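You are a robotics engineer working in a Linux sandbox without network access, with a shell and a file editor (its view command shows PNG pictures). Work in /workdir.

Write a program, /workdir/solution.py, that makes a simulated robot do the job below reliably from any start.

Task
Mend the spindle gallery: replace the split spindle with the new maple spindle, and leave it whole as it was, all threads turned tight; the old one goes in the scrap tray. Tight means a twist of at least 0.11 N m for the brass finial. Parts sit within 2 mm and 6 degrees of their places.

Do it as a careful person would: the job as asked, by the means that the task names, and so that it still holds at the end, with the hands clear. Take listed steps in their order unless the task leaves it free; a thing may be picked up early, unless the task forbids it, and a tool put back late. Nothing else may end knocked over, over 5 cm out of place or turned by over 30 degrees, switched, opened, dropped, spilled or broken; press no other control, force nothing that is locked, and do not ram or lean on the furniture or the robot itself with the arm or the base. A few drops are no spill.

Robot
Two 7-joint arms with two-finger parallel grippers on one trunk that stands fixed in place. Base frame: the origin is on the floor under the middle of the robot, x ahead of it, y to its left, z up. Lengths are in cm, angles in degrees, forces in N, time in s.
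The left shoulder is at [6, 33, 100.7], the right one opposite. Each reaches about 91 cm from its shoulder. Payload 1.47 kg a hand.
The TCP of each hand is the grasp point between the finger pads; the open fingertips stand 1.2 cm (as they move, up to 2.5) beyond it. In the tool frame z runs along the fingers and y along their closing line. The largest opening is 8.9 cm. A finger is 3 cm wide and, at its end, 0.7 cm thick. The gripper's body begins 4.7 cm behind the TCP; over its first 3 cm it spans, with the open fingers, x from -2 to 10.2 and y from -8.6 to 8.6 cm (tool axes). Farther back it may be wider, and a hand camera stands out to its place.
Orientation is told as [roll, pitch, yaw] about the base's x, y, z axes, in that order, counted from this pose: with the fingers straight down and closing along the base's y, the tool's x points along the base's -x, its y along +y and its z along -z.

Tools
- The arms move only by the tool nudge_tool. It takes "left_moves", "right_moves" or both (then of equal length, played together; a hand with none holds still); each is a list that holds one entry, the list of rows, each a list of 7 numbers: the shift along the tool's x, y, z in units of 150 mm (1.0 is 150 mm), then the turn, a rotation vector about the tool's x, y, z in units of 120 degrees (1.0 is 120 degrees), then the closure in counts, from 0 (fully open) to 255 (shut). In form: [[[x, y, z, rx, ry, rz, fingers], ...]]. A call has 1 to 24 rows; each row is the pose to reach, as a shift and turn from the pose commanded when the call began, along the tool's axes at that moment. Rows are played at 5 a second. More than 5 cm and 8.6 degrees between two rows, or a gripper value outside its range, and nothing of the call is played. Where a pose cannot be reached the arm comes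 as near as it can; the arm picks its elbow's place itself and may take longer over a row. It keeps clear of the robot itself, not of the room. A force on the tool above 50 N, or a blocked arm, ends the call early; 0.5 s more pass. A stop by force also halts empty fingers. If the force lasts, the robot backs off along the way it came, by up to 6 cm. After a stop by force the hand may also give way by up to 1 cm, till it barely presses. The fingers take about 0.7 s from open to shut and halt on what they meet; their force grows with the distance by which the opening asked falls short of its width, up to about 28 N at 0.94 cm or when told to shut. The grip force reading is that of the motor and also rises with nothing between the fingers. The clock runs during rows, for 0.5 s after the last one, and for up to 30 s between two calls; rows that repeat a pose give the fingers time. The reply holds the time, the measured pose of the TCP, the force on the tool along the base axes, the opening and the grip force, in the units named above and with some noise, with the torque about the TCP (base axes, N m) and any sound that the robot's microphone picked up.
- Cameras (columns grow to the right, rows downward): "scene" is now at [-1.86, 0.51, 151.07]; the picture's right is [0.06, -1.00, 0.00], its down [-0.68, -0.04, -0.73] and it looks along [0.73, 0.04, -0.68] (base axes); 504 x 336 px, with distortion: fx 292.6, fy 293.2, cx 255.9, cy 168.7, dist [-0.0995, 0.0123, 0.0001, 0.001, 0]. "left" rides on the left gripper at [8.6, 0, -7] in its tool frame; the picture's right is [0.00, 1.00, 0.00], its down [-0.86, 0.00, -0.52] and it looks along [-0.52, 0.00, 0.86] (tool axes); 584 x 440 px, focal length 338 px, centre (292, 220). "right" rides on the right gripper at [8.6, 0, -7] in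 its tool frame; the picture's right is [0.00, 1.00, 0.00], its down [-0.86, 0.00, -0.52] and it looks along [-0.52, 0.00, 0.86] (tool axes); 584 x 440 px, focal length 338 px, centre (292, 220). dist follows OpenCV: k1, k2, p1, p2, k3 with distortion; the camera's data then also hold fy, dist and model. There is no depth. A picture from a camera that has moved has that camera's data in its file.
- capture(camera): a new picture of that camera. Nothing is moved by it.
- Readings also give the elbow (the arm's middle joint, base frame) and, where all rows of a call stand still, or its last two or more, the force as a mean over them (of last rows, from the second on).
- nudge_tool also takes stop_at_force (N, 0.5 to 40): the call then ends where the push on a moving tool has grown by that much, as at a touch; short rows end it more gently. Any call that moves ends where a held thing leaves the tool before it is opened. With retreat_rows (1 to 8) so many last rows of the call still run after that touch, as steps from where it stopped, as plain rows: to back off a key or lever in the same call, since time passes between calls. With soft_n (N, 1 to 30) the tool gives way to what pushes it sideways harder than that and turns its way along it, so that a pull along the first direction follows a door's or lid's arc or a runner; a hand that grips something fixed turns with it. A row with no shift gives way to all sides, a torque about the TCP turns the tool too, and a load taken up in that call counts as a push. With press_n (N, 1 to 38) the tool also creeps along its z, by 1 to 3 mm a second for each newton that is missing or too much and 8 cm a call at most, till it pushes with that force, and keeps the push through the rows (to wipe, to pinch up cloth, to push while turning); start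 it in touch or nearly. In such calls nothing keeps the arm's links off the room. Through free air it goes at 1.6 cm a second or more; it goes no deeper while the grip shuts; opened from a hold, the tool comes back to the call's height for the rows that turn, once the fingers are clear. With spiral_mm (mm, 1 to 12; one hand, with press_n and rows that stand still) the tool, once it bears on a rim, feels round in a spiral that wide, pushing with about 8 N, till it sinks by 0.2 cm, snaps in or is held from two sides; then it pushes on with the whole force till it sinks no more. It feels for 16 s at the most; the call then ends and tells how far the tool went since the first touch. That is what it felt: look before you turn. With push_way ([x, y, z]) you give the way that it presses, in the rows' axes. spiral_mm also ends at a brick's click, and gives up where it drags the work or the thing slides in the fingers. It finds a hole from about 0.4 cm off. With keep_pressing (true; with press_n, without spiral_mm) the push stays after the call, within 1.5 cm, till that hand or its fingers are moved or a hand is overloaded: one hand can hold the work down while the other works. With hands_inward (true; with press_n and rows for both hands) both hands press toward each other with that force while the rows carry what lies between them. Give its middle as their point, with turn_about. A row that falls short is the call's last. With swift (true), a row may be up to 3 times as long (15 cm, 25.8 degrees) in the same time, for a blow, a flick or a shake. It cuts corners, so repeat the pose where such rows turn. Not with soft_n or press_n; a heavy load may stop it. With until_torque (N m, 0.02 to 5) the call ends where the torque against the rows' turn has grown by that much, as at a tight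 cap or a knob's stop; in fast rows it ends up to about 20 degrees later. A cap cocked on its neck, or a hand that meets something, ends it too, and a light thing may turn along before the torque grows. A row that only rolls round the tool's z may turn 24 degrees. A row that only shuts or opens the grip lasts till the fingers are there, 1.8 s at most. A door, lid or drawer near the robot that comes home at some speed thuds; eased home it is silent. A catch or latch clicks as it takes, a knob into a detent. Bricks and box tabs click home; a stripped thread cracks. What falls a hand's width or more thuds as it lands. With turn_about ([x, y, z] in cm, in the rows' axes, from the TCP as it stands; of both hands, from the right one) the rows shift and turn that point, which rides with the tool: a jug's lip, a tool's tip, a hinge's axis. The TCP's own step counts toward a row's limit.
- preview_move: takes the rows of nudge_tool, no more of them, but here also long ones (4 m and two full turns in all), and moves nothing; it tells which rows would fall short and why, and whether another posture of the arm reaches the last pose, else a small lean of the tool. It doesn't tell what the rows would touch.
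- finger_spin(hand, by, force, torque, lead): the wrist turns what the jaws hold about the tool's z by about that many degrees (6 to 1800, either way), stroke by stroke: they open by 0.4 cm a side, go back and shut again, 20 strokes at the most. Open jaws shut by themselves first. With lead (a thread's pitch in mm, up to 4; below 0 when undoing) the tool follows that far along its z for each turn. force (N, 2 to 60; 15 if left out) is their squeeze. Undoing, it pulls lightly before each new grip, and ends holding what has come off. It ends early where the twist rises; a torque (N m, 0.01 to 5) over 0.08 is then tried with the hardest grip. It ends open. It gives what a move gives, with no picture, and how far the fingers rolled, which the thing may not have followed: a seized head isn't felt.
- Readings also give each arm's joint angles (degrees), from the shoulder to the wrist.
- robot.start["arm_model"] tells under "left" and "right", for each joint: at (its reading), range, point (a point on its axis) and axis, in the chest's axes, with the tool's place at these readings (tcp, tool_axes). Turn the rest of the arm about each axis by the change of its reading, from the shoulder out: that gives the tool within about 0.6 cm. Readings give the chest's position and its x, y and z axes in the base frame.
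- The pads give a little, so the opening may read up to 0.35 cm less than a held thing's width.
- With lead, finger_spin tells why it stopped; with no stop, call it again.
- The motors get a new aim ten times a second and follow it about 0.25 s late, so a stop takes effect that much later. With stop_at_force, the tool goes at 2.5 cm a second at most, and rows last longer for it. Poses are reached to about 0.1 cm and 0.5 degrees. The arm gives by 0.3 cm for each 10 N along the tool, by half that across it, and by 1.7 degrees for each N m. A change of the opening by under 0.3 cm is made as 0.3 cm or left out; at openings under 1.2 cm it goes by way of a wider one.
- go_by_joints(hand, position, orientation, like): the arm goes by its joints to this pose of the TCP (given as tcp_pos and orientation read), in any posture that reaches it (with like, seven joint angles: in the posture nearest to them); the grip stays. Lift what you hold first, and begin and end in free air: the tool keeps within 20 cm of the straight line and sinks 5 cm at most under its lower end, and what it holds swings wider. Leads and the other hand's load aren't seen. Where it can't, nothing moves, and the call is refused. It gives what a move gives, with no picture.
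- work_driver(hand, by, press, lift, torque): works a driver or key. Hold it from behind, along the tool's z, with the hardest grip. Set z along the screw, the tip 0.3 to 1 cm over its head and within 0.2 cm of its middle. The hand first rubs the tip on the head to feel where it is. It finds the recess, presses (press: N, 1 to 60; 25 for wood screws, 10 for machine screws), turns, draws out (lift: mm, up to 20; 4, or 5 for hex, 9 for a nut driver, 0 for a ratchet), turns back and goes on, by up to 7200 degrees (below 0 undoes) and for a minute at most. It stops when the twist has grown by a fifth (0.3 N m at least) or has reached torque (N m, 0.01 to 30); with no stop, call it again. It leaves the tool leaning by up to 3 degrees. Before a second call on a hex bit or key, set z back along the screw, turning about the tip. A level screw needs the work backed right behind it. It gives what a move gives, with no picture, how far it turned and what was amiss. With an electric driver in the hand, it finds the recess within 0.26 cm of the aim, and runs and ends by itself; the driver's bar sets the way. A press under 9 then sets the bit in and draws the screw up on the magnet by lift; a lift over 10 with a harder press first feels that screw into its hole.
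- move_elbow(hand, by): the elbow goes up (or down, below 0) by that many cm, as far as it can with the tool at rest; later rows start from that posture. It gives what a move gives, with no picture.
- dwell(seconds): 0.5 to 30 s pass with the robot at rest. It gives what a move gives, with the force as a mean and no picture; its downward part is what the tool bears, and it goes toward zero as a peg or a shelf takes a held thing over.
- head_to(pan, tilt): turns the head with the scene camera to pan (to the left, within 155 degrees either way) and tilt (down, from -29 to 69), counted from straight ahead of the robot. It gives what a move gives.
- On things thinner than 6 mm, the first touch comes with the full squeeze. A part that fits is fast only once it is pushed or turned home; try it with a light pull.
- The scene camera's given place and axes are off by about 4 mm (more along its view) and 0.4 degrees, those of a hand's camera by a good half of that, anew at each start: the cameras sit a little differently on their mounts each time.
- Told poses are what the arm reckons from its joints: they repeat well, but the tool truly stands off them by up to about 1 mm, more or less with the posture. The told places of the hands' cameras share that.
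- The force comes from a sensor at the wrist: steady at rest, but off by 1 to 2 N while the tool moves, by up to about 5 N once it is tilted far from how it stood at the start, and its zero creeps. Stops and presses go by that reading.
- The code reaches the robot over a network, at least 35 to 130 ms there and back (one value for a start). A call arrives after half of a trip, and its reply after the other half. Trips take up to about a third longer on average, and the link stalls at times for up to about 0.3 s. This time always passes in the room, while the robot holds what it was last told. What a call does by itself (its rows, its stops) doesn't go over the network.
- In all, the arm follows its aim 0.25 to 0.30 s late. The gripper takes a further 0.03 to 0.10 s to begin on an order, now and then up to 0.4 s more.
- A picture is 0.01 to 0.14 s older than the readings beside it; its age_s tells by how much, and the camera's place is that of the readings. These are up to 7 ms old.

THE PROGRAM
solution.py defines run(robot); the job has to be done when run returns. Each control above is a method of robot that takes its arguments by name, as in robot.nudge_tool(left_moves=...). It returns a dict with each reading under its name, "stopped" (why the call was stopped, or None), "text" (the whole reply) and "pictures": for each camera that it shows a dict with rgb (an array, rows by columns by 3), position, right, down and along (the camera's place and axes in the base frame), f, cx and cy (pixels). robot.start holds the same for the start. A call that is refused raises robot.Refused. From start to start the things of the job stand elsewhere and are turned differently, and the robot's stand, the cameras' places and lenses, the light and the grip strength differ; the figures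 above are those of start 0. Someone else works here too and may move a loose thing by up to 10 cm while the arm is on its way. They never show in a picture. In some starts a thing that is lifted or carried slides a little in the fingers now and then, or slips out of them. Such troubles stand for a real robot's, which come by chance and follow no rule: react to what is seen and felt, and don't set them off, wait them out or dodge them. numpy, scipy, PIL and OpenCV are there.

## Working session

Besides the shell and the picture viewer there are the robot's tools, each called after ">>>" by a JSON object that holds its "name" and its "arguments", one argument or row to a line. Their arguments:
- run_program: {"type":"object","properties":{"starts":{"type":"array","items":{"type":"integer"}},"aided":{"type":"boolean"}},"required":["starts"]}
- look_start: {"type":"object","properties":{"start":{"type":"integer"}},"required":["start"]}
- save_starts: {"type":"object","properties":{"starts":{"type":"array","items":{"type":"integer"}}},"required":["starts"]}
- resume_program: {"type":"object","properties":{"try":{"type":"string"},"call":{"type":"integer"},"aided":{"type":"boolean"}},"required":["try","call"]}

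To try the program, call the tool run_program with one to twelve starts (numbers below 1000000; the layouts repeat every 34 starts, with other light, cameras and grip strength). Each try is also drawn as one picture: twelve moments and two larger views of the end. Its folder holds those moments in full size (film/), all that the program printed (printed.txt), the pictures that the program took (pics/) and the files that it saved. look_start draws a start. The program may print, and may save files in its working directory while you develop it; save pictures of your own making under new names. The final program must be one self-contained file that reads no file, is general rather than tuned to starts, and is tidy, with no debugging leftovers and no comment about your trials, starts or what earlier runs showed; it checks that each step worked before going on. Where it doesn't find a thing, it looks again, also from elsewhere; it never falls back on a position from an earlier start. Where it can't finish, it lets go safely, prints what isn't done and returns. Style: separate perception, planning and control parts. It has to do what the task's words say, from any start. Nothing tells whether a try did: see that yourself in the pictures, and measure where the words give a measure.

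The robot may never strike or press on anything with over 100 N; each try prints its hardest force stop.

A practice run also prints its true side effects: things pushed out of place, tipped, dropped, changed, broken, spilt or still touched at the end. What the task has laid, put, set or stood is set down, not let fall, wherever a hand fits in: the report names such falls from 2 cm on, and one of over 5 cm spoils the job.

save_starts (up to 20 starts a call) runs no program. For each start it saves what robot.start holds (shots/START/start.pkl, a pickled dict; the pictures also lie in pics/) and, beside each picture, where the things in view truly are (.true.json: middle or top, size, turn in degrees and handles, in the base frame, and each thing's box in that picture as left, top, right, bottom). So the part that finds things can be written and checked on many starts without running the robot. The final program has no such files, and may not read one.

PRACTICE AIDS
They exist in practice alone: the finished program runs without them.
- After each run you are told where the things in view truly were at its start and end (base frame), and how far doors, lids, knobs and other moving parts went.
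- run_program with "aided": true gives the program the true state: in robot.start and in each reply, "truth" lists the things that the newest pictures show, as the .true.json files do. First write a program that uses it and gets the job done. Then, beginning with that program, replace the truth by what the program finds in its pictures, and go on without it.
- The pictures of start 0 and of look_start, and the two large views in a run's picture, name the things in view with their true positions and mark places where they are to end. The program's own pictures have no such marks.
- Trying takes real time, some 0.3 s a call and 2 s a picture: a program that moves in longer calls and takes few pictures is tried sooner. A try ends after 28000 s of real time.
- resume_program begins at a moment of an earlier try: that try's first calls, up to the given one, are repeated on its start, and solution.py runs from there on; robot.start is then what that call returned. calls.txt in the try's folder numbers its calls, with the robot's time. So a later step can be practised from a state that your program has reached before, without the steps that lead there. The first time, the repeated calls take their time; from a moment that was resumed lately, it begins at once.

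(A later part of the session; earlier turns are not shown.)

View /workdir/pics/a.png

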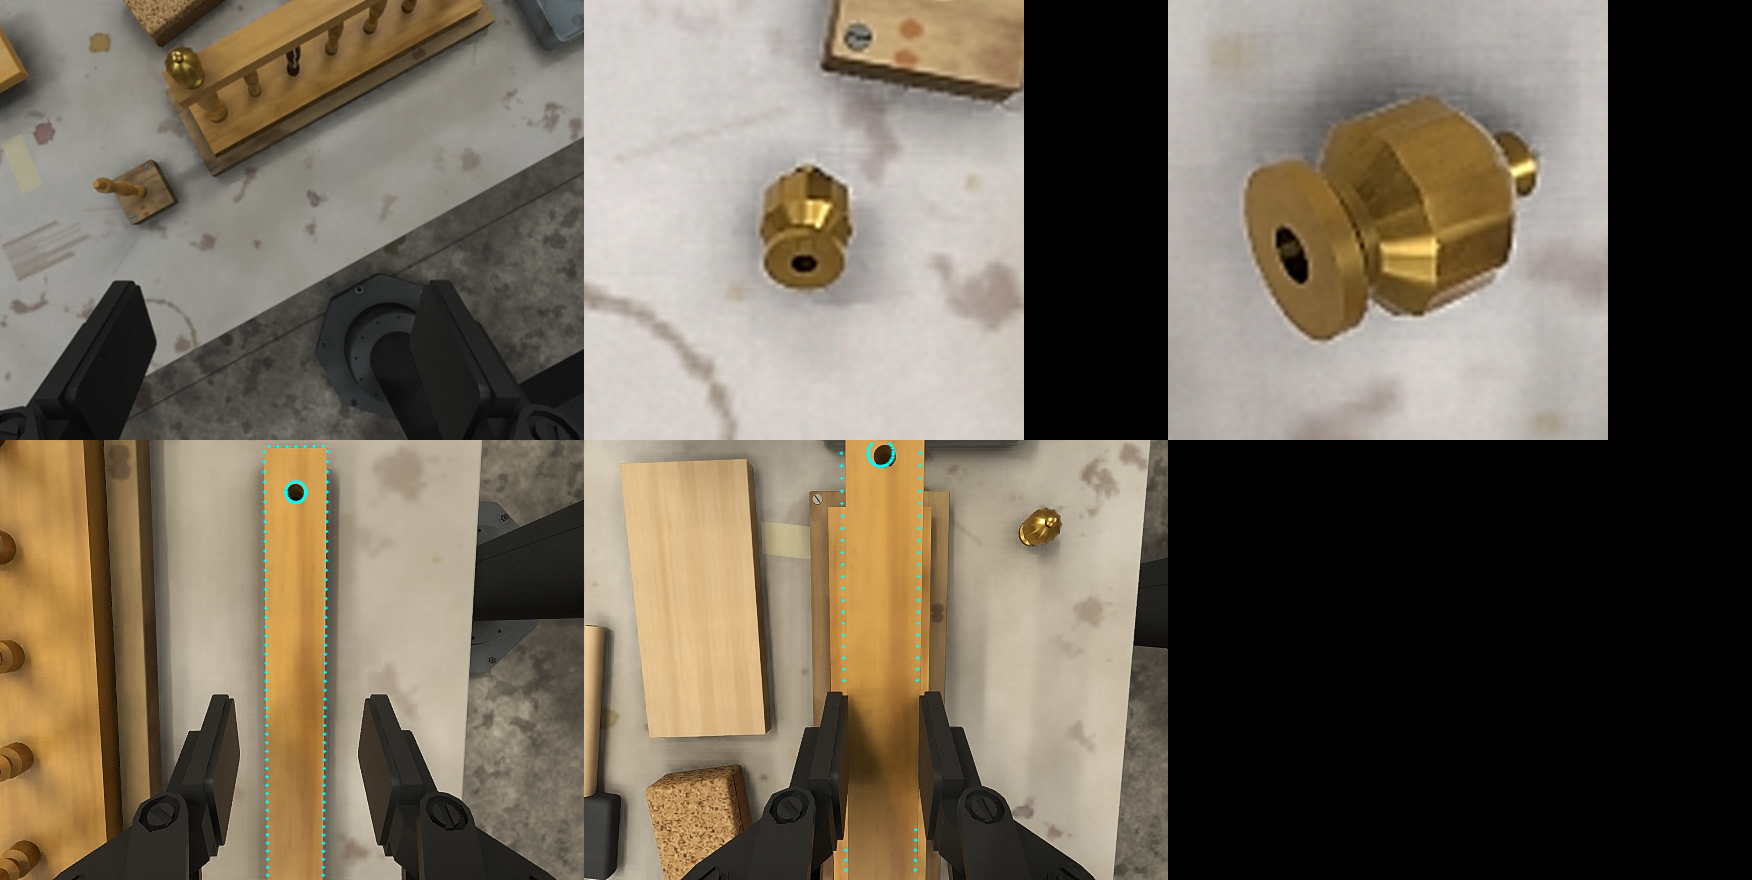

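```bash
cd /workdir && wc -l src/*.py && cat build.sh && cat src/geometry.py src/shapes.py src/parts.py
```

```text
  235 src/aided.py
  223 src/control.py
   31 src/exp.py
   88 src/geometry.py
  377 src/job.py
   77 src/log.py
   50 src/parts.py
  340 src/plan.py
   91 src/shapes.py
  236 src/view.py
  233 src/world.py
 1981 total
#!/bin/bash
# build.sh [extra ...]: the program, with development files appended
cd /workdir/src
cat geometry.py shapes.py parts.py view.py world.py plan.py control.py job.py > ../solution.py
for f in "$@"; do cat $f.py >> ../solution.py; done
cd ..; python3 -m py_compile solution.py && wc -l solution.py
"""Mend the spindle gallery: swap the split spindle for the new one and screw the rail down again.

Lengths are in cm, angles in degrees, forces in N and torques in N m, all in the base frame.
"""
from functools import cached_property, lru_cache
from itertools import islice, product
from typing import Callable, NamedTuple

import cv2
import numpy as np
from scipy.spatial.transform import Rotation


class Trouble(Exception):
    """The job cannot go on."""


class Mishap(Exception):
    """A step went wrong in a way that a new look and a new try may mend."""


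class Blocked(Mishap):
    """The hand cannot get to where it was meant to go."""


# --------------------------------------------------------------------------------------
# Geometry
# --------------------------------------------------------------------------------------

UP = np.array([0.0, 0.0, 1.0])
FINGERS_DOWN = np.diag([-1.0, 1.0, -1.0])


def rotation(vector):
    """The turn about `vector` by its length in degrees."""
    return cv2.Rodrigues(np.radians(np.asarray(vector, float)))[0]


def turn(axis, degrees):
    return rotation(np.eye(3)["xyz".index(axis)] * degrees)


def wrap(degrees, period=360.0):
    return (degrees + period / 2) % period - period / 2


def bearing(vector):
    return float(np.degrees(np.arctan2(vector[1], vector[0])))


def unit(vector):
    return vector / np.maximum(np.linalg.norm(vector, axis=-1, keepdims=True), 1e-9)


class Pose:
    """A tool pose: fingers down, leaned about their closing line, then turned about the vertical."""

    def __init__(self, p, yaw, lean=0.0):
        self.p, self.yaw, self.lean = np.array(p, float), float(yaw), float(lean)
        self.R = turn("z", yaw) @ turn("y", lean) @ FINGERS_DOWN

    @classmethod
    def placing(cls, local, point, yaw, lean):
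        """The pose that brings `local`, a point in the tool's axes, to `point`."""
        return cls(point - cls(point, yaw, lean).R @ local, yaw, lean)

    def shifted(self, shift):
        return Pose(self.p + shift, self.yaw, self.lean)

    def raised(self, by):
        return self.shifted(UP * by)

    def at_height(self, z):
        return self.raised(z - self.p[2])

    def toward(self, other, part):
        return Pose(self.p + part * (other.p - self.p), self.yaw + part * (other.yaw - self.yaw),
                    self.lean + part * (other.lean - self.lean))

    def swung(self, centre, angle):
        """This pose turned about the vertical through `centre`."""
        return Pose(centre + turn("z", angle) @ (self.p - centre), self.yaw + angle, self.lean)

    def steps(self, goal, length, angle):
        """Poses on the straight way to `goal`, at most `length` and `angle` apart."""
        count = max(np.linalg.norm(goal.p - self.p) / length,
                    np.hypot(goal.yaw - self.yaw, goal.lean - self.lean) / angle, 1)
        return [self.toward(goal, part) for part in np.linspace(0, 1, int(np.ceil(count)) + 1)[1:]]


class Solid:
    """A solid about the z axis: turned to `profile` (height, radius), or square-cut with `half` sides."""

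    def __init__(self, profile, at=(0, 0), half=None):
        self.heights, self.radii = np.array(profile, float).T
        self.at, self.half = np.array([*at, 0.0]), half
        if half is None:
            angles = np.linspace(0, 2 * np.pi, 28, endpoint=False)
            ring = np.c_[np.cos(angles), np.sin(angles)]
        else:
            ring = np.array([[1, 1], [-1, 1], [-1, -1], [1, -1]]) * half
        self.rings = np.array([[(*(r * corner), z) for corner in ring] for z, r in profile]) + self.at
        self.low, self.high = self.rings.min(axis=(0, 1)), self.rings.max(axis=(0, 1))

    @cached_property
    def edges(self):
        """Short pieces of all edges: middle, direction and the normals of the two faces that meet."""
        ends = self.rings[[0, -1]] * [0, 0, 1] + self.at
        grid = np.concatenate([ends[:1], self.rings, ends[1:]])
        beside = np.roll(grid, -1, axis=1)
        faces = unit(np.cross(beside[1:] - grid[:-1], grid[1:] - beside[:-1]))
        rims = np.stack([grid[1:-1], beside[1:-1], faces[:-1], faces[1:]], axis=2)
        ribs = np.stack([grid[1:-2], grid[2:-1], faces[1:-1], np.roll(faces, 1, axis=1)[1:-1]], axis=2)
        pieces = []
        for start, end, one, other in [*rims.reshape(-1, 4, 3), *ribs.reshape(-1, 4, 3)]:
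            count = int(np.ceil(np.linalg.norm(end - start) / (0.2 if self.half is None else 0.4)))
            pieces += [(start + (end - start) * (k + 0.5) / count, (end - start) / count, one, other)
                       for k in range(count)]
        return np.array(pieces)

    @cached_property
    def cloud(self):
        """Points on the surface, a few millimetres apart."""
        points = np.concatenate([self.rings.reshape(-1, 3), self.edges[:, 0]])
        return points[np.unique((points / 0.45).round(), axis=0, return_index=True)[1]]

    def holds(self, points, margin):
        result = np.all((points > self.low - margin) & (points < self.high + margin), axis=-1)
        if self.half is None:
            x, y, z = (points[result] - self.at).T
            result[result] = np.hypot(x, y) < np.interp(z, self.heights, self.radii) + margin
        return result


def block(length, width, bottom, top, at=(0, 0)):
    return Solid([(bottom, 1), (top, 1)], at, (length / 2, width / 2))


def disc(radius, height, at=(0, 0)):
    return Solid([(height - 0.005, radius), (height + 0.005, radius)], at)


class Body:
    """Solids that are fixed to each other, at a place `p` with axes `R`."""

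    def __init__(self, solids, p=(0, 0, 0), R=np.eye(3)):
        self.solids, self.p, self.R = solids, np.array(p, float), R

    def at(self, p, R=None):
        return Body(self.solids, p, self.R if R is None else R)

    def within(self, frame):
        """This body in the axes of `frame`."""
        return self.at((self.p - frame.p) @ frame.R, frame.R.T @ self.R)

    def riding(self, frame):
        """This body, given in the axes of `frame`, in those that `frame` is given in."""
        return self.at(frame.p + frame.R @ self.p, frame.R @ self.R)

    def point(self, local):
        return np.asarray(local, float) @ self.R.T + self.p

    def local(self, points):
        return (points - self.p) @ self.R

    def cloud(self):
        return self.point(np.concatenate([solid.cloud for solid in self.solids]))

    def holds(self, points, margin=0.0):
        local = self.local(points)
        return np.any([solid.holds(local, margin) for solid in self.solids], axis=0)

    def outline(self, eye):
        """The pieces of edge that may show from `eye`: middles, directions and outward normals."""
        middle, along, one, other = np.concatenate([s.edges for s in self.solids]).transpose(1, 0, 2)
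        sight = self.local(eye) - middle
        first, second = (one * sight).sum(1) > 0, (other * sight).sum(1) > 0
        shows = (first != second) | (first & second & ((one * other).sum(1) < 0.5))
        return self.point(middle[shows]), along[shows] @ self.R.T, unit(one + other)[shows] @ self.R.T


# --------------------------------------------------------------------------------------
# The shapes of the parts and of the hands
# --------------------------------------------------------------------------------------

def both_ends(profile):
    return [(-z, r) for z, r in profile[:0:-1]] + profile


# The gallery's axes: x along it, y toward the robot, z up from the bench.
BENCH_HEIGHT = 80.0
STUDS, SOCKETS = (-12.8, 12.8), (-8.5, -4.25, 0.0, 4.25, 8.5)
BASE_TOP, STUD_TOP, TRAY_FLOOR = 2.6, 11.9, 0.4
SPINDLE_SEAT, RAIL_SEAT, FINIAL_SEAT, SPARE_SEAT = 6.1, 10.3, 12.6, 5.1
FINIAL_FOOT, FINIAL_BORE, THREAD, PITCH = 1.6, 0.3, 0.6, 0.1

POST = [(2.6, 1.2), (3.2, 1.2), (3.8, 0.7), (6.1, 1.1), (8.4, 0.7), (9.0, 1.2), (9.6, 1.2)]
STUD = [(9.6, 0.3), (STUD_TOP - 0.1, 0.3), (STUD_TOP, 0.22)]
BASE = Body([block(30, 7, 0.6, BASE_TOP)] + [Solid(profile, (x, 0)) for profile in (POST, STUD) for x in STUDS])
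STUD_TIP = Body([Solid([(STUD_TOP - 0.7, 0.3), *STUD[1:]])])
PLINTH = Body([block(33, 10, 0, 1.25)])
HOLDER = Body([block(5, 5, 0, 1.3)])
TRAY = Body([block(14.6, 8.6, 0, TRAY_FLOOR)] + [block(14.6, 0.3, 0, 2.4, (0, y)) for y in (-4.2, 4.2)]
            + [block(0.3, 8.6, 0, 2.4, (x, 0)) for x in (-7.2, 7.2)])
RAIL = Body([block(29.2, 2.6, -0.7, 0.7)] + [disc(0.42, z, (x, 0)) for x in STUDS for z in (-0.7, 0.7)])
SPINDLE = Body([Solid(both_ends([(0, 0.6), (0.5, 0.62), (2.2, 0.4), (2.46, 0.55), (2.68, 0.45), (2.92, 0.65),
                                 (3.5, 0.65), (3.51, 0.37), (4.15, 0.37), (4.4, 0.22)]))])
FINIAL = Body([Solid([(-FINIAL_FOOT, 1.0), (-1.33, 1.0), (-1.17, 0.67), (-0.9, 0.67), (-0.56, 1.12),
                      (0.52, 1.12), (0.8, 0.92), (1.0, 0.56), (1.07, 0.33), (1.55, 0.38), (1.88, 0.02)])])

TIP, PAD_HALF = 2.52, 1.5
LENS, SIGHT = np.array([8.6, 0, -7]), np.array([-0.52, 0, 0.86])
HOUSING = [block(6.2, 10.6, -16, -4.7), block(11, 11, -30, -16), block(3.8, 2.8, -9.9, -6.3, (8.8, 0)),
           block(4, 1.2, -13, -8, (5, 0)), block(3.6, 4, -11.5, -7.4, (-4.7, 0))]


@lru_cache
def fingers(width):
    """The two fingers with their links at an opening, in the tool's axes."""
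    tip = np.interp(width, [3.2, 4.3, 6.5, 8.9], [TIP, 2.42, 2.0, 1.25])
    spread = np.interp(width, [0, 4.3, 8.9], [5.2, 6.9, 8.6]) - width / 2
    pieces = [(3, 0, 0.7, 1.1, 0), (3, 0, 1.35, 4, 1.1), (2.6, 0, 1.8, 7.5, 4), (1.5, 1.8, 3.3, 8, 4.7),
              (1.5, 3.3, spread, 9, 5.7)]
    return Body([block(wide, outer - inner, tip - back, tip - front, (0, side * (width + inner + outer) / 2))
                 for side in (-1, 1) for wide, inner, outer, back, front in pieces])


def hand_shape(width):
    return Body(fingers(round(width, 1)).solids + HOUSING)
```

```bash
cd /workdir && cat src/view.py src/world.py
```

```text
# --------------------------------------------------------------------------------------
# Perception
# --------------------------------------------------------------------------------------

COLOUR_AXES = np.array([[0.33, 0.33, 0.33], [0.7, 0, -0.7], [-0.7, 1.4, -0.7]], np.float32)
MOUNT_FREEDOM = (0.2, 0.2, 0.3, 0.2, 0.2, 0.2)


def sample(image, pixels):
    pixels = np.asarray(pixels, np.float32)
    return cv2.remap(image, pixels[..., 0], pixels[..., 1], cv2.INTER_LINEAR, borderMode=cv2.BORDER_REPLICATE)


def ramp(values, low, high):
    return np.clip((values - low) / (high - low), 0, 1)


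class Camera:
    """What has been learned of a camera: how it sits on its mount and how warm it shows the bench."""

    def __init__(self):
        self.mount, self.cast = np.zeros(6), None


class View:
    """A picture with its camera. `hand` is the body of the fingers that stand in it."""

    def __init__(self, picture, camera, hand=None):
        self.picture, self.mount = picture, camera.mount
        self.rgb = cv2.GaussianBlur(picture["rgb"].astype(np.float32), (0, 0), 0.6)
        self.size = np.array(self.rgb.shape[1::-1])
        self.given_axes = np.array([picture[k] for k in ("right", "down", "along")], float).T
        self.focal = np.array([picture["f"], picture.get("fy", picture["f"])])
        self.centre = np.array([picture["cx"], picture["cy"]]) - 0.5
        self.bend = picture.get("dist", (0, 0))[:2]
        self.clear = 1 - self.cover([hand] if hand else [], 5)
        self.clear[:2] = self.clear[-2:] = self.clear[:, :2] = self.clear[:, -2:] = 0
        light, warmth = self.rgb.mean(axis=2), np.log((self.rgb[..., 0] + 10) / (self.rgb[..., 2] + 10))
        if camera.cast is None:
            camera.cast = np.percentile(warmth[light > np.median(light)], 35)
        self.warmth, self.light = warmth - np.float32(camera.cast), light / np.float32(np.percentile(light, 80))

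    @property
    def eye(self):
        return self.picture["position"] + self.given_axes @ self.mount[:3]

    def project(self, points):
        local = (points - self.eye) @ self.given_axes @ rotation(self.mount[3:])
        flat = local[..., :2] / np.maximum(local[..., 2:], 0.01)
        r2 = np.minimum((flat ** 2).sum(-1, keepdims=True), 3)
        return flat * (1 + self.bend[0] * r2 + self.bend[1] * r2 ** 2) * self.focal + self.centre

    def cover(self, bodies, margin=0):
        """The mask of the pixels that `bodies` cover."""
        mask = np.zeros(self.rgb.shape[:2], np.uint8)
        for body in bodies:
            for solid in body.solids:
                rings = np.clip(self.project(body.point(solid.rings)), -3000, 3000).round().astype(np.int32)
                for pair in zip(rings, rings[1:]):
                    cv2.fillConvexPoly(mask, cv2.convexHull(np.concatenate(pair)), 1)
        return cv2.dilate(mask, np.ones((2 * margin + 1,) * 2, np.uint8))

    def sees(self, points, bodies):
        """Which of `points` are in the picture and hidden neither by `bodies` nor by the fingers."""
        columns, rows = np.clip(self.project(points), 0, self.size - 1).round().astype(int).T
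        seen = self.clear[rows, columns] > 0
        sight = self.eye - points[seen]
        steps = np.r_[0.06, np.arange(0.15, 3, 0.15), np.arange(3, 10, 0.35), np.arange(10, 26, 0.8)]
        steps = np.minimum(steps, np.linalg.norm(sight, axis=1, keepdims=True))
        path = points[seen, None] + unit(sight)[:, None] * steps[..., None]
        hidden = np.zeros(len(path), bool)
        for body in bodies:
            hidden[~hidden] = body.holds(path[~hidden]).any(axis=1)
        seen[seen] = ~hidden
        return seen


def golden(view):
    """How much each pixel looks like maple or brass."""
    return ramp(view.warmth, 0.5, 0.72)


def dark_brown(view):
    return ramp(view.warmth, 0.1, 0.25) * ramp(view.light, 0.5, 0.38)


def steel_blue(view):
    return ramp(view.warmth, -0.06, -0.16) * ramp(view.light, 0.12, 0.2)


def bare(view):
    return ramp(np.abs(view.warmth), 0.35, 0.25) * ramp(view.light, 0.5, 0.62)


def glow(view):
    """High on light, warm wood; low on dark wood and in holes."""
    return view.warmth + np.log(view.light + 0.01)


def share(views, body, tone, others=()):
    """The mean of `tone` over what shows of `body`; 0 where next to nothing of it shows."""
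    local = body.local(body.cloud())
    size = np.ptp(local, axis=0)
    core, values = body.point(local * (1 - 0.45 * size.min() / size)), [np.zeros(3)]
    for view in views:
        shown = view.sees(core, others)
        if shown.any():
            values.append(sample(tone(view), view.project(core[shown])[:, None])[:, 0])
    return float(np.concatenate(values).mean())


class Edges:
    """The outline of some bodies in a view, kept in the axes of the first."""

    def __init__(self, view, bodies, others):
        middle, along, outward = map(np.concatenate, zip(*(body.outline(view.eye) for body in bodies)))
        seen = view.sees(middle + 0.03 * outward, [*bodies, *others])
        middle, along = middle[seen], along[seen]
        run = view.project(middle + along / 2) - view.project(middle - along / 2)
        self.view, self.local = view, bodies[0].local(middle)
        self.normal = unit(run[:, ::-1] * [1, -1])
        self.length = np.minimum(np.linalg.norm(run, axis=1), 6)
        self.target = self.strength = None

    def match(self, body, reach):
        """Take the strongest edge in the picture across each piece, within about `reach` pixels."""
        pixels = self.view.project(body.point(self.local))
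        steps = np.arange(-2 * reach - 2, 2 * reach + 2.1, 0.5)
        across = pixels[:, None] + steps[:, None] * self.normal[:, None]
        aside = self.normal[:, None, ::-1] * [1.3, -1.3]
        colours = sum(sample(self.view.rgb, across + k * aside) for k in (-1, 0, 1)) / 3
        change = np.linalg.norm((colours[:, 3:] - colours[:, :-3]) @ COLOUR_AXES.T, axis=2)
        change /= colours.mean(axis=(1, 2))[:, None] + 40
        offsets = (steps[4:-1] + steps[1:-4]) / 2
        before, here, after = change[:, :-2], change[:, 1:-1], change[:, 2:]
        strength = here / (here + 0.08) * ((here >= before) & (here > after))
        pick = np.arange(len(here)), np.argmax(strength * np.exp(-0.5 * (offsets / reach) ** 2), axis=1)
        bend = np.minimum(before[pick] - 2 * here[pick] + after[pick], -1e-6)
        offset = offsets[pick[1]] + np.clip(0.25 * (before[pick] - after[pick]) / bend, -0.25, 0.25)
        self.target, self.strength = pixels + offset[:, None] * self.normal, strength[pick]

    def misses(self, body):
        return ((self.view.project(body.point(self.local)) - self.target) * self.normal).sum(1)


def fit(views, bodies, freedom, others=(), reach=6, axes=np.eye(3), mount=None):
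    """Move `bodies` as one till their outlines lie on the edges in `views`.

    `freedom` tells how far they may be off, as shifts along and turns about `axes`, and `reach`
    how many pixels that may be. A `mount` that is given is corrected as well. Gives the first
    body as it was moved and the share of the outline that was found.
    """
    scale = np.r_[freedom, MOUNT_FREEDOM if mount is not None else np.zeros(6)]
    free, x = np.flatnonzero(scale), np.zeros(12)
    mount = np.zeros(6) if mount is None else mount
    first, lead = mount.copy(), bodies[0]

    def moved(x):
        step = x * scale
        mount[:] = first + step[6:]
        return lead.at(lead.p + axes @ step[:3], rotation(axes @ step[3:6]) @ lead.R)

    def misses(x):
        now = moved(x)
        return np.concatenate([edges.misses(now) for edges in outlines])

    for stage, pixels in enumerate(np.geomspace(reach, 1.5, 6)):
        now = moved(x)
        if stage % 2 == 0:
            group = [body.within(lead).riding(now) for body in bodies]
            outlines = [edges for edges in (Edges(view, group, others) for view in views) if len(edges.local)]
            if not outlines:
                return now, 0.0
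        for edges in outlines:
            edges.match(now, pixels)
        length = np.concatenate([edges.length for edges in outlines])
        strength = np.concatenate([edges.strength for edges in outlines])
        miss, step, width = misses(x), np.zeros(len(free)), 0.4 * pixels
        slopes = np.array([(misses(x + 0.01 * np.eye(12)[k]) - miss) / 0.01 for k in free]).T
        for _ in range(6):
            weight = length / 6 * (strength * width / (width ** 2 + (miss + slopes @ step) ** 2)) ** 2
            step = -np.linalg.solve(slopes.T @ (slopes * weight[:, None]) + np.eye(len(free)),
                                    slopes.T @ (weight * miss) + x[free])
        x[free] += step
    found = length * ramp(strength, 0.12, 0.5) * np.exp(-0.5 * misses(x) ** 2)
    return moved(x), float(found.sum() / (length.sum() + 10))


class Map:
    """A grid over the bench about `middle`, on which a tone is seen from above."""

    def __init__(self, views, tone, middle, half, step, known=()):
        self.step = step
        xs, ys = (c + np.arange(-h, h + step / 2, step) for c, h in zip(middle, half))
        self.grid = np.stack(np.meshgrid(xs, ys, [0.0], indexing="ij"), axis=-1)[:, :, 0]
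        self.layers = [(view, tone(view), (view.clear * (1 - view.cover(known, 2))).astype(np.float32))
                       for view in views]
        self.levels = {}

    def level(self, z):
        if z not in self.levels:
            total, count = 0, 0
            for view, tone, shown in self.layers:
                pixels = view.project(self.grid + UP * z)
                weight = sample(shown, pixels)
                total, count = total + weight * sample(tone, pixels), count + weight
            self.levels[z] = total / np.maximum(count, 1)
        return self.levels[z]

    def match(self, bodies, heights, rim):
        """For each place: how well cuts through `bodies` at `heights` fill with the tone, and
        how free of it they are within `rim` around. The bodies stand about x = y = 0."""
        radius = max(np.abs(body.cloud()[:, :2]).max() for body in bodies) + 1.5 * rim
        ticks = np.arange(-int(radius / self.step), int(radius / self.step) + 1) * self.step
        patch = np.stack(np.meshgrid(ticks, ticks, [0.0], indexing="ij"), axis=-1)[:, :, 0]
        score = 0
        for z in heights:
            inside = np.any([body.holds(patch + UP * z, 0.01) for body in bodies], axis=0)
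            gap = cv2.distanceTransform((~inside).astype(np.uint8), cv2.DIST_L2, 3) * self.step
            around = (gap > 0.4 * rim) & (gap < 1.4 * rim)
            kernel = inside / max(inside.sum(), 1) - around / max(around.sum(), 1)
            score += cv2.filter2D(self.level(round(z, 1)), -1, kernel, borderType=cv2.BORDER_CONSTANT)
        return score / len(heights)

    def search(self, poses, heights, rim, count):
        """The `count` best places, each as its score and the lead body of one of the groups in `poses`."""
        scores = np.array([self.match(group, heights, rim) for group in poses])
        best, found = scores.max(axis=0), []
        for _ in range(count):
            cell = np.unravel_index(best.argmax(), best.shape)
            lead = poses[scores[(slice(None), *cell)].argmax()][0]
            found.append((float(best[cell]), lead.at(lead.p + self.grid[cell])))
            best[np.linalg.norm(self.grid - self.grid[cell], axis=2) < 3] = -1
        return found


class Kind(NamedTuple):
    """What a sort of part is like."""
    shape: Body
    tone: Callable
    axis: int       # the index of its long axis
    sink: float     # how deep it goes into or over its seat
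    rests: tuple    # the axes with which it can lie or stand on the bench
    lean: float     # the lean of the tool that it is best taken with
    neck: float     # how far over its middle it is taken when it stands,
    depth: float    # and how far the fingers then reach below that
    spots: tuple    # how far from its middle it can be taken when it lies, the best first


LYING = turn("y", 90)
RAILS = Kind(RAIL, golden, 0, 2.3, (np.eye(3), turn("x", 90), LYING), 25, 13.0, 1.6,
             (2.6, 0, -2.6, 5.5, -5.5, 13.2, -13.2))
FINIALS = Kind(FINIAL, golden, 2, THREAD + FINIAL_BORE, (np.eye(3), LYING), 0, 0, 1.3, (0,))
SPINDLES = Kind(SPINDLE, golden, 2, 0.9, (LYING,), 0, 2.6, 2.5, (3.2, -3.2, 0))


class Part:
    """A part of the job, which is "seated", "loose", "held" or "lost".

    `seat` is its place in the gallery, `parking` how far along it the part is best set down,
    and `body` where it was last seen.
    """

    def __init__(self, name, kind, seat, parking=0.0):
        self.name, self.kind, self.tone, self.parking = name, kind, kind.tone, parking
        self.seat, self.body, self.state, self.tight = kind.shape.at(seat), None, "seated", False


class World:
    """Where the things of the job are."""

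    def __init__(self, base):
        self.rail = Part("rail", RAILS, (0, 0, RAIL_SEAT), 6)
        self.finials = [Part("right finial", FINIALS, (STUDS[0], 0, FINIAL_SEAT), -14),
                        Part("left finial", FINIALS, (STUDS[1], 0, FINIAL_SEAT), 26)]
        self.spindles = [Part("maple spindle", SPINDLES, (x, 0, SPINDLE_SEAT)) for x in SOCKETS]
        self.parts = [self.rail, *self.finials, *self.spindles]
        self.base = self.plinth = self.holder = self.tray = self.split = self.spare = self.chart = None
        self.move_base(base)

    @property
    def bench(self):
        return self.base.p[2]

    def move_base(self, base):
        self.base, self.plinth = base, PLINTH.riding(base)
        for part in self.seated():
            part.body = part.seat.riding(base)

    def add_spare(self, body, split):
        """Note the new spindle, which stands as `body` in its holder and is to take the seat of `split`."""
        self.split, split.name, split.tone = split, "split spindle", dark_brown
        self.spare = self.spindles[self.spindles.index(split)] = Part("new spindle", SPINDLES, split.seat.p)
        self.spare.body, self.spare.state = body, "loose"
        self.parts.append(self.spare)
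        self.holder = HOLDER.at(body.p - UP * SPARE_SEAT, self.base.R)

    def seat(self, part):
        part.body, part.state = part.seat.riding(self.base), "seated"

    def clutter(self, body):
        """The share of the bench under `body` that was not seen to be bare."""
        cells = (body.cloud() - self.chart.grid[0, 0])[:, None, 1::-1] / self.chart.step
        return 1 - float(sample(self.chart.level(self.bench), cells).mean())

    def seated(self):
        return [part for part in self.parts if part.state == "seated"]

    def bodies(self, *without):
        """Everything that is known to stand somewhere."""
        parts = [part.body for part in self.parts if part.state in ("seated", "loose")]
        return [body for body in (self.base, self.plinth, self.holder, self.tray, *parts)
                if body and all(body is not other for other in without)]


def standing(body, kind):
    return abs(body.R[2, kind.axis]) > 0.75


def resting(shape, R, floor):
    """`shape` with the axes `R`, standing on `floor` over the origin."""
    body = shape.at(np.zeros(3), R)
    return body.at(UP * (floor - body.cloud()[:, 2].min()))


def pixels_for(views, body, length):
    return length * views[0].focal[0] / min(np.linalg.norm(view.eye - body.p) for view in views)


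def find_gallery(views, middle, half, yaws, bench):
    """The base of the assembled gallery within `half` of `middle`, or None."""
    def whole(base):
        return [base, *(part.body for part in World(base).parts)]

    poses = [whole(BASE.at(UP * bench, turn("z", yaw))) for yaw in yaws]
    heights = bench + np.array([BASE_TOP - 0.1, SPINDLE_SEAT, RAIL_SEAT, FINIAL_SEAT])
    score, base = Map(views, golden, middle, half, 0.5).search(poses, heights, 1.5, 1)[0]
    base, found = fit(views, whole(base), (1, 1, 0.3, 0, 0, 3), [PLINTH.riding(base)], pixels_for(views, base, 0.7))
    return base if score > 0.3 and found > 0.7 else None


def calibrate(views, world, camera):
    """Correct the camera's mount and the gallery's place by views of it from several sides."""
    gallery = [world.base, *(part.body for part in world.seated())]
    base, found = fit(views, gallery, (0.5, 0.5, 0.5, 0, 0, 1), [world.plinth], 12, mount=camera.mount)
    if found > 0.55:
        world.move_base(base)
    return found > 0.55


def find_tray(views, world):
    known, slab = world.bodies(world.tray), Body([block(14, 8, 0, 2)])
    poses = [[slab.at(UP * world.bench, turn("z", yaw))] for yaw in range(0, 180, 6)]
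    chart = Map(views, steel_blue, world.base.p, (36, 52), 0.5, known)
    score, place = chart.search(poses, [world.bench + 1.2], 1.5, 1)[0]
    tray, found = fit(views, [TRAY.riding(place)], (1, 1, 0, 0, 0, 4), known, pixels_for(views, place, 0.6))
    return tray if score > 0.35 and found > 0.3 else None


def find_spare(views, world):
    """The maple spindle that stands upright beside the gallery, or None."""
    known, upright = world.bodies(), SPINDLE.at(UP * (world.bench + SPARE_SEAT))
    chart = Map(views, golden, world.base.p, (30, 45), 0.25, known)
    for _, body in chart.search([[upright]], world.bench + np.array([2.0, 3.5, 5, 6.5, 8.2]), 0.8, 3):
        body, found = fit(views, [body], (0.5, 0.5, 0, 0, 0, 0), known)
        if found > 0.45 and share(views, body, golden, known) > 0.6:
            return body
    return None


def find_split(views, world):
    """The one dark spindle in the row, or None."""
    glows = [share(views, part.body, glow, world.bodies(part.body)) for part in world.spindles]
    darkest, second, *_ = np.argsort(glows)
    return world.spindles[darkest] if glows[darkest] < glows[second] - 0.35 else None


def see_base(views, world, load=()):
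    """Follow the gallery's base, which has some play in its plinth."""
    group = [world.base, *(part.body for part in world.seated() if part.kind is SPINDLES)]
    base, found = fit(views, group, (0.2, 0.2, 0, 0, 0, 0.5), [*world.bodies(*group), *load], 4)
    if found > 0.4 and np.linalg.norm(base.p - world.base.p) < 0.5:
        world.move_base(base)


def see_seat(view, world, part, load):
    """Where the held `part` is to sit, as this view shows it."""
    see_base([view], world, [load])
    seat = part.seat.riding(world.base)
    if part.kind is FINIALS:
        tip = STUD_TIP.at(seat.p - UP * FINIAL_SEAT)
        seen, found = fit([view], [tip], (0.15, 0.15, 0, 0, 0, 0), [load], 4)
        if found > 0.4 and np.linalg.norm(seen.p - tip.p) < 0.3:
            return seat.at(seat.p + seen.p - tip.p)
    return seat


def holes_show(views, rail, places, others=()):
    """Whether the rail's top shows holes at `places` along it; None where none of them is in view."""
    spots = rail.point([(x + aside, 0, 0.7) for aside in (0, -1.1, 1.1) for x in places])
    depths = []
    for view in views:
        if unit(view.eye - rail.p) @ rail.R[:, 2] > 0.25:
            shown = view.sees(spots + 0.05 * rail.R[:, 2], [rail, *others]).reshape(3, -1).all(axis=0)
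            hole, *beside = sample(glow(view), view.project(spots).reshape(3, -1, 2))
            depths += list((np.minimum(*beside) - hole)[shown])
    return bool(np.median(depths) > 0.3) if depths else None


def right_way_up(views, rail):
    """`rail`, turned over if the sockets for the spindles show that to be how it lies."""
    over = rail.at(rail.p, rail.R @ turn("x", 180))
    return over if holes_show(views, rail, SOCKETS) or holes_show(views, over, SOCKETS) is False else rail


def match_part(views, world, part, body, slack):
    """Fit `part` where `body` stands, within about `slack`. Gives the body and a mark from 0 to 1."""
    known = world.bodies(part.body)
    reach = np.clip(pixels_for(views, body, slack), 3, 14)
    body, found = fit(views, [body], (slack, slack, 0.03, 0, 0, 3), known, reach)
    free, better = fit(views, [body], (slack, slack, 0.5, 5, 5, 3), known, reach)
    if better > found + 0.1 and free.cloud()[:, 2].min() > world.bench - 0.25:
        body, found = free, better
    if part.kind is RAILS and holes_show(views, body, STUDS, known) is False:
        found /= 3
    return body, found * min(1.0, share(views, body, part.tone, known) / 0.6)


def seek_part(views, world, part, radius):
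    """Search the bench within `radius` of its last place, and the seats that it may have fallen into, for a part."""
    half = max(radius, np.abs(part.kind.shape.cloud()).max() + radius / 2) + 4
    chart = Map(views, part.tone, part.body.p, (half, half), 0.25, world.bodies(world.tray))
    guesses = []
    for R in part.kind.rests:
        lowest = resting(part.kind.shape, R, world.bench)
        height = lowest.p[2] - world.bench
        yaws = range(0, 180, 3 if part.kind is RAILS else 12)
        poses = [[lowest.at(lowest.p, turn("z", yaw) @ R)] for yaw in yaws]
        for score, body in chart.search(poses, world.bench + height * np.array([0.5, 1, 1.4]), 0.9, 2):
            if (np.abs(world.tray.local(body.p)[:2]) < [7, 4]).all():
                body = body.at(body.p + UP * TRAY_FLOOR)
            if score > 0.2:
                guesses += [body.at(body.p, turn("z", yaw) @ body.R) for yaw in (0, 180)]
    seat = part.seat.riding(world.base)
    backs = [seat.at(seat.p + UP * part.kind.sink * k) for k in (0, 0.5, 1)]
    if part.kind is SPINDLES:
        backs.append(SPINDLE.at(world.holder.p + UP * SPARE_SEAT))
    for group, least in ((guesses, 0.45), (backs, 0.5), (guesses, 0.3)):
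        body, mark = max((match_part(views, world, part, guess, 0.5) for guess in group),
                         key=lambda result: result[1], default=(None, 0))
        if mark > least:
            return right_way_up(views, body) if part.kind is RAILS else body
    return None


def see_hold(view, world, part, tool, hold):
    """How `part` lies in the fingers, in the tool's axes, or None. `hold` is how it lay before."""
    known, body = world.bodies(), hold.riding(tool)
    freedom = (0.3, 0.15, 0.5, 0, 3, 0.5 if part.kind is RAILS else 0)
    best, most = fit([view], [body], freedom, known, 6, tool.R)
    if most < 0.7:
        for drop, tilt in product((0.4, 0.8, 1.2, 1.7, 2.3), (0, -8, 8, -18, 18)):
            slid = body.at(body.p - UP * drop, rotation(tool.R[:, 1] * tilt) @ body.R)
            slid, found = fit([view], [slid], freedom, known, 7, tool.R)
            if found > most + 0.08:
                best, most = slid, found
    return best.within(tool) if most > 0.45 else None
```

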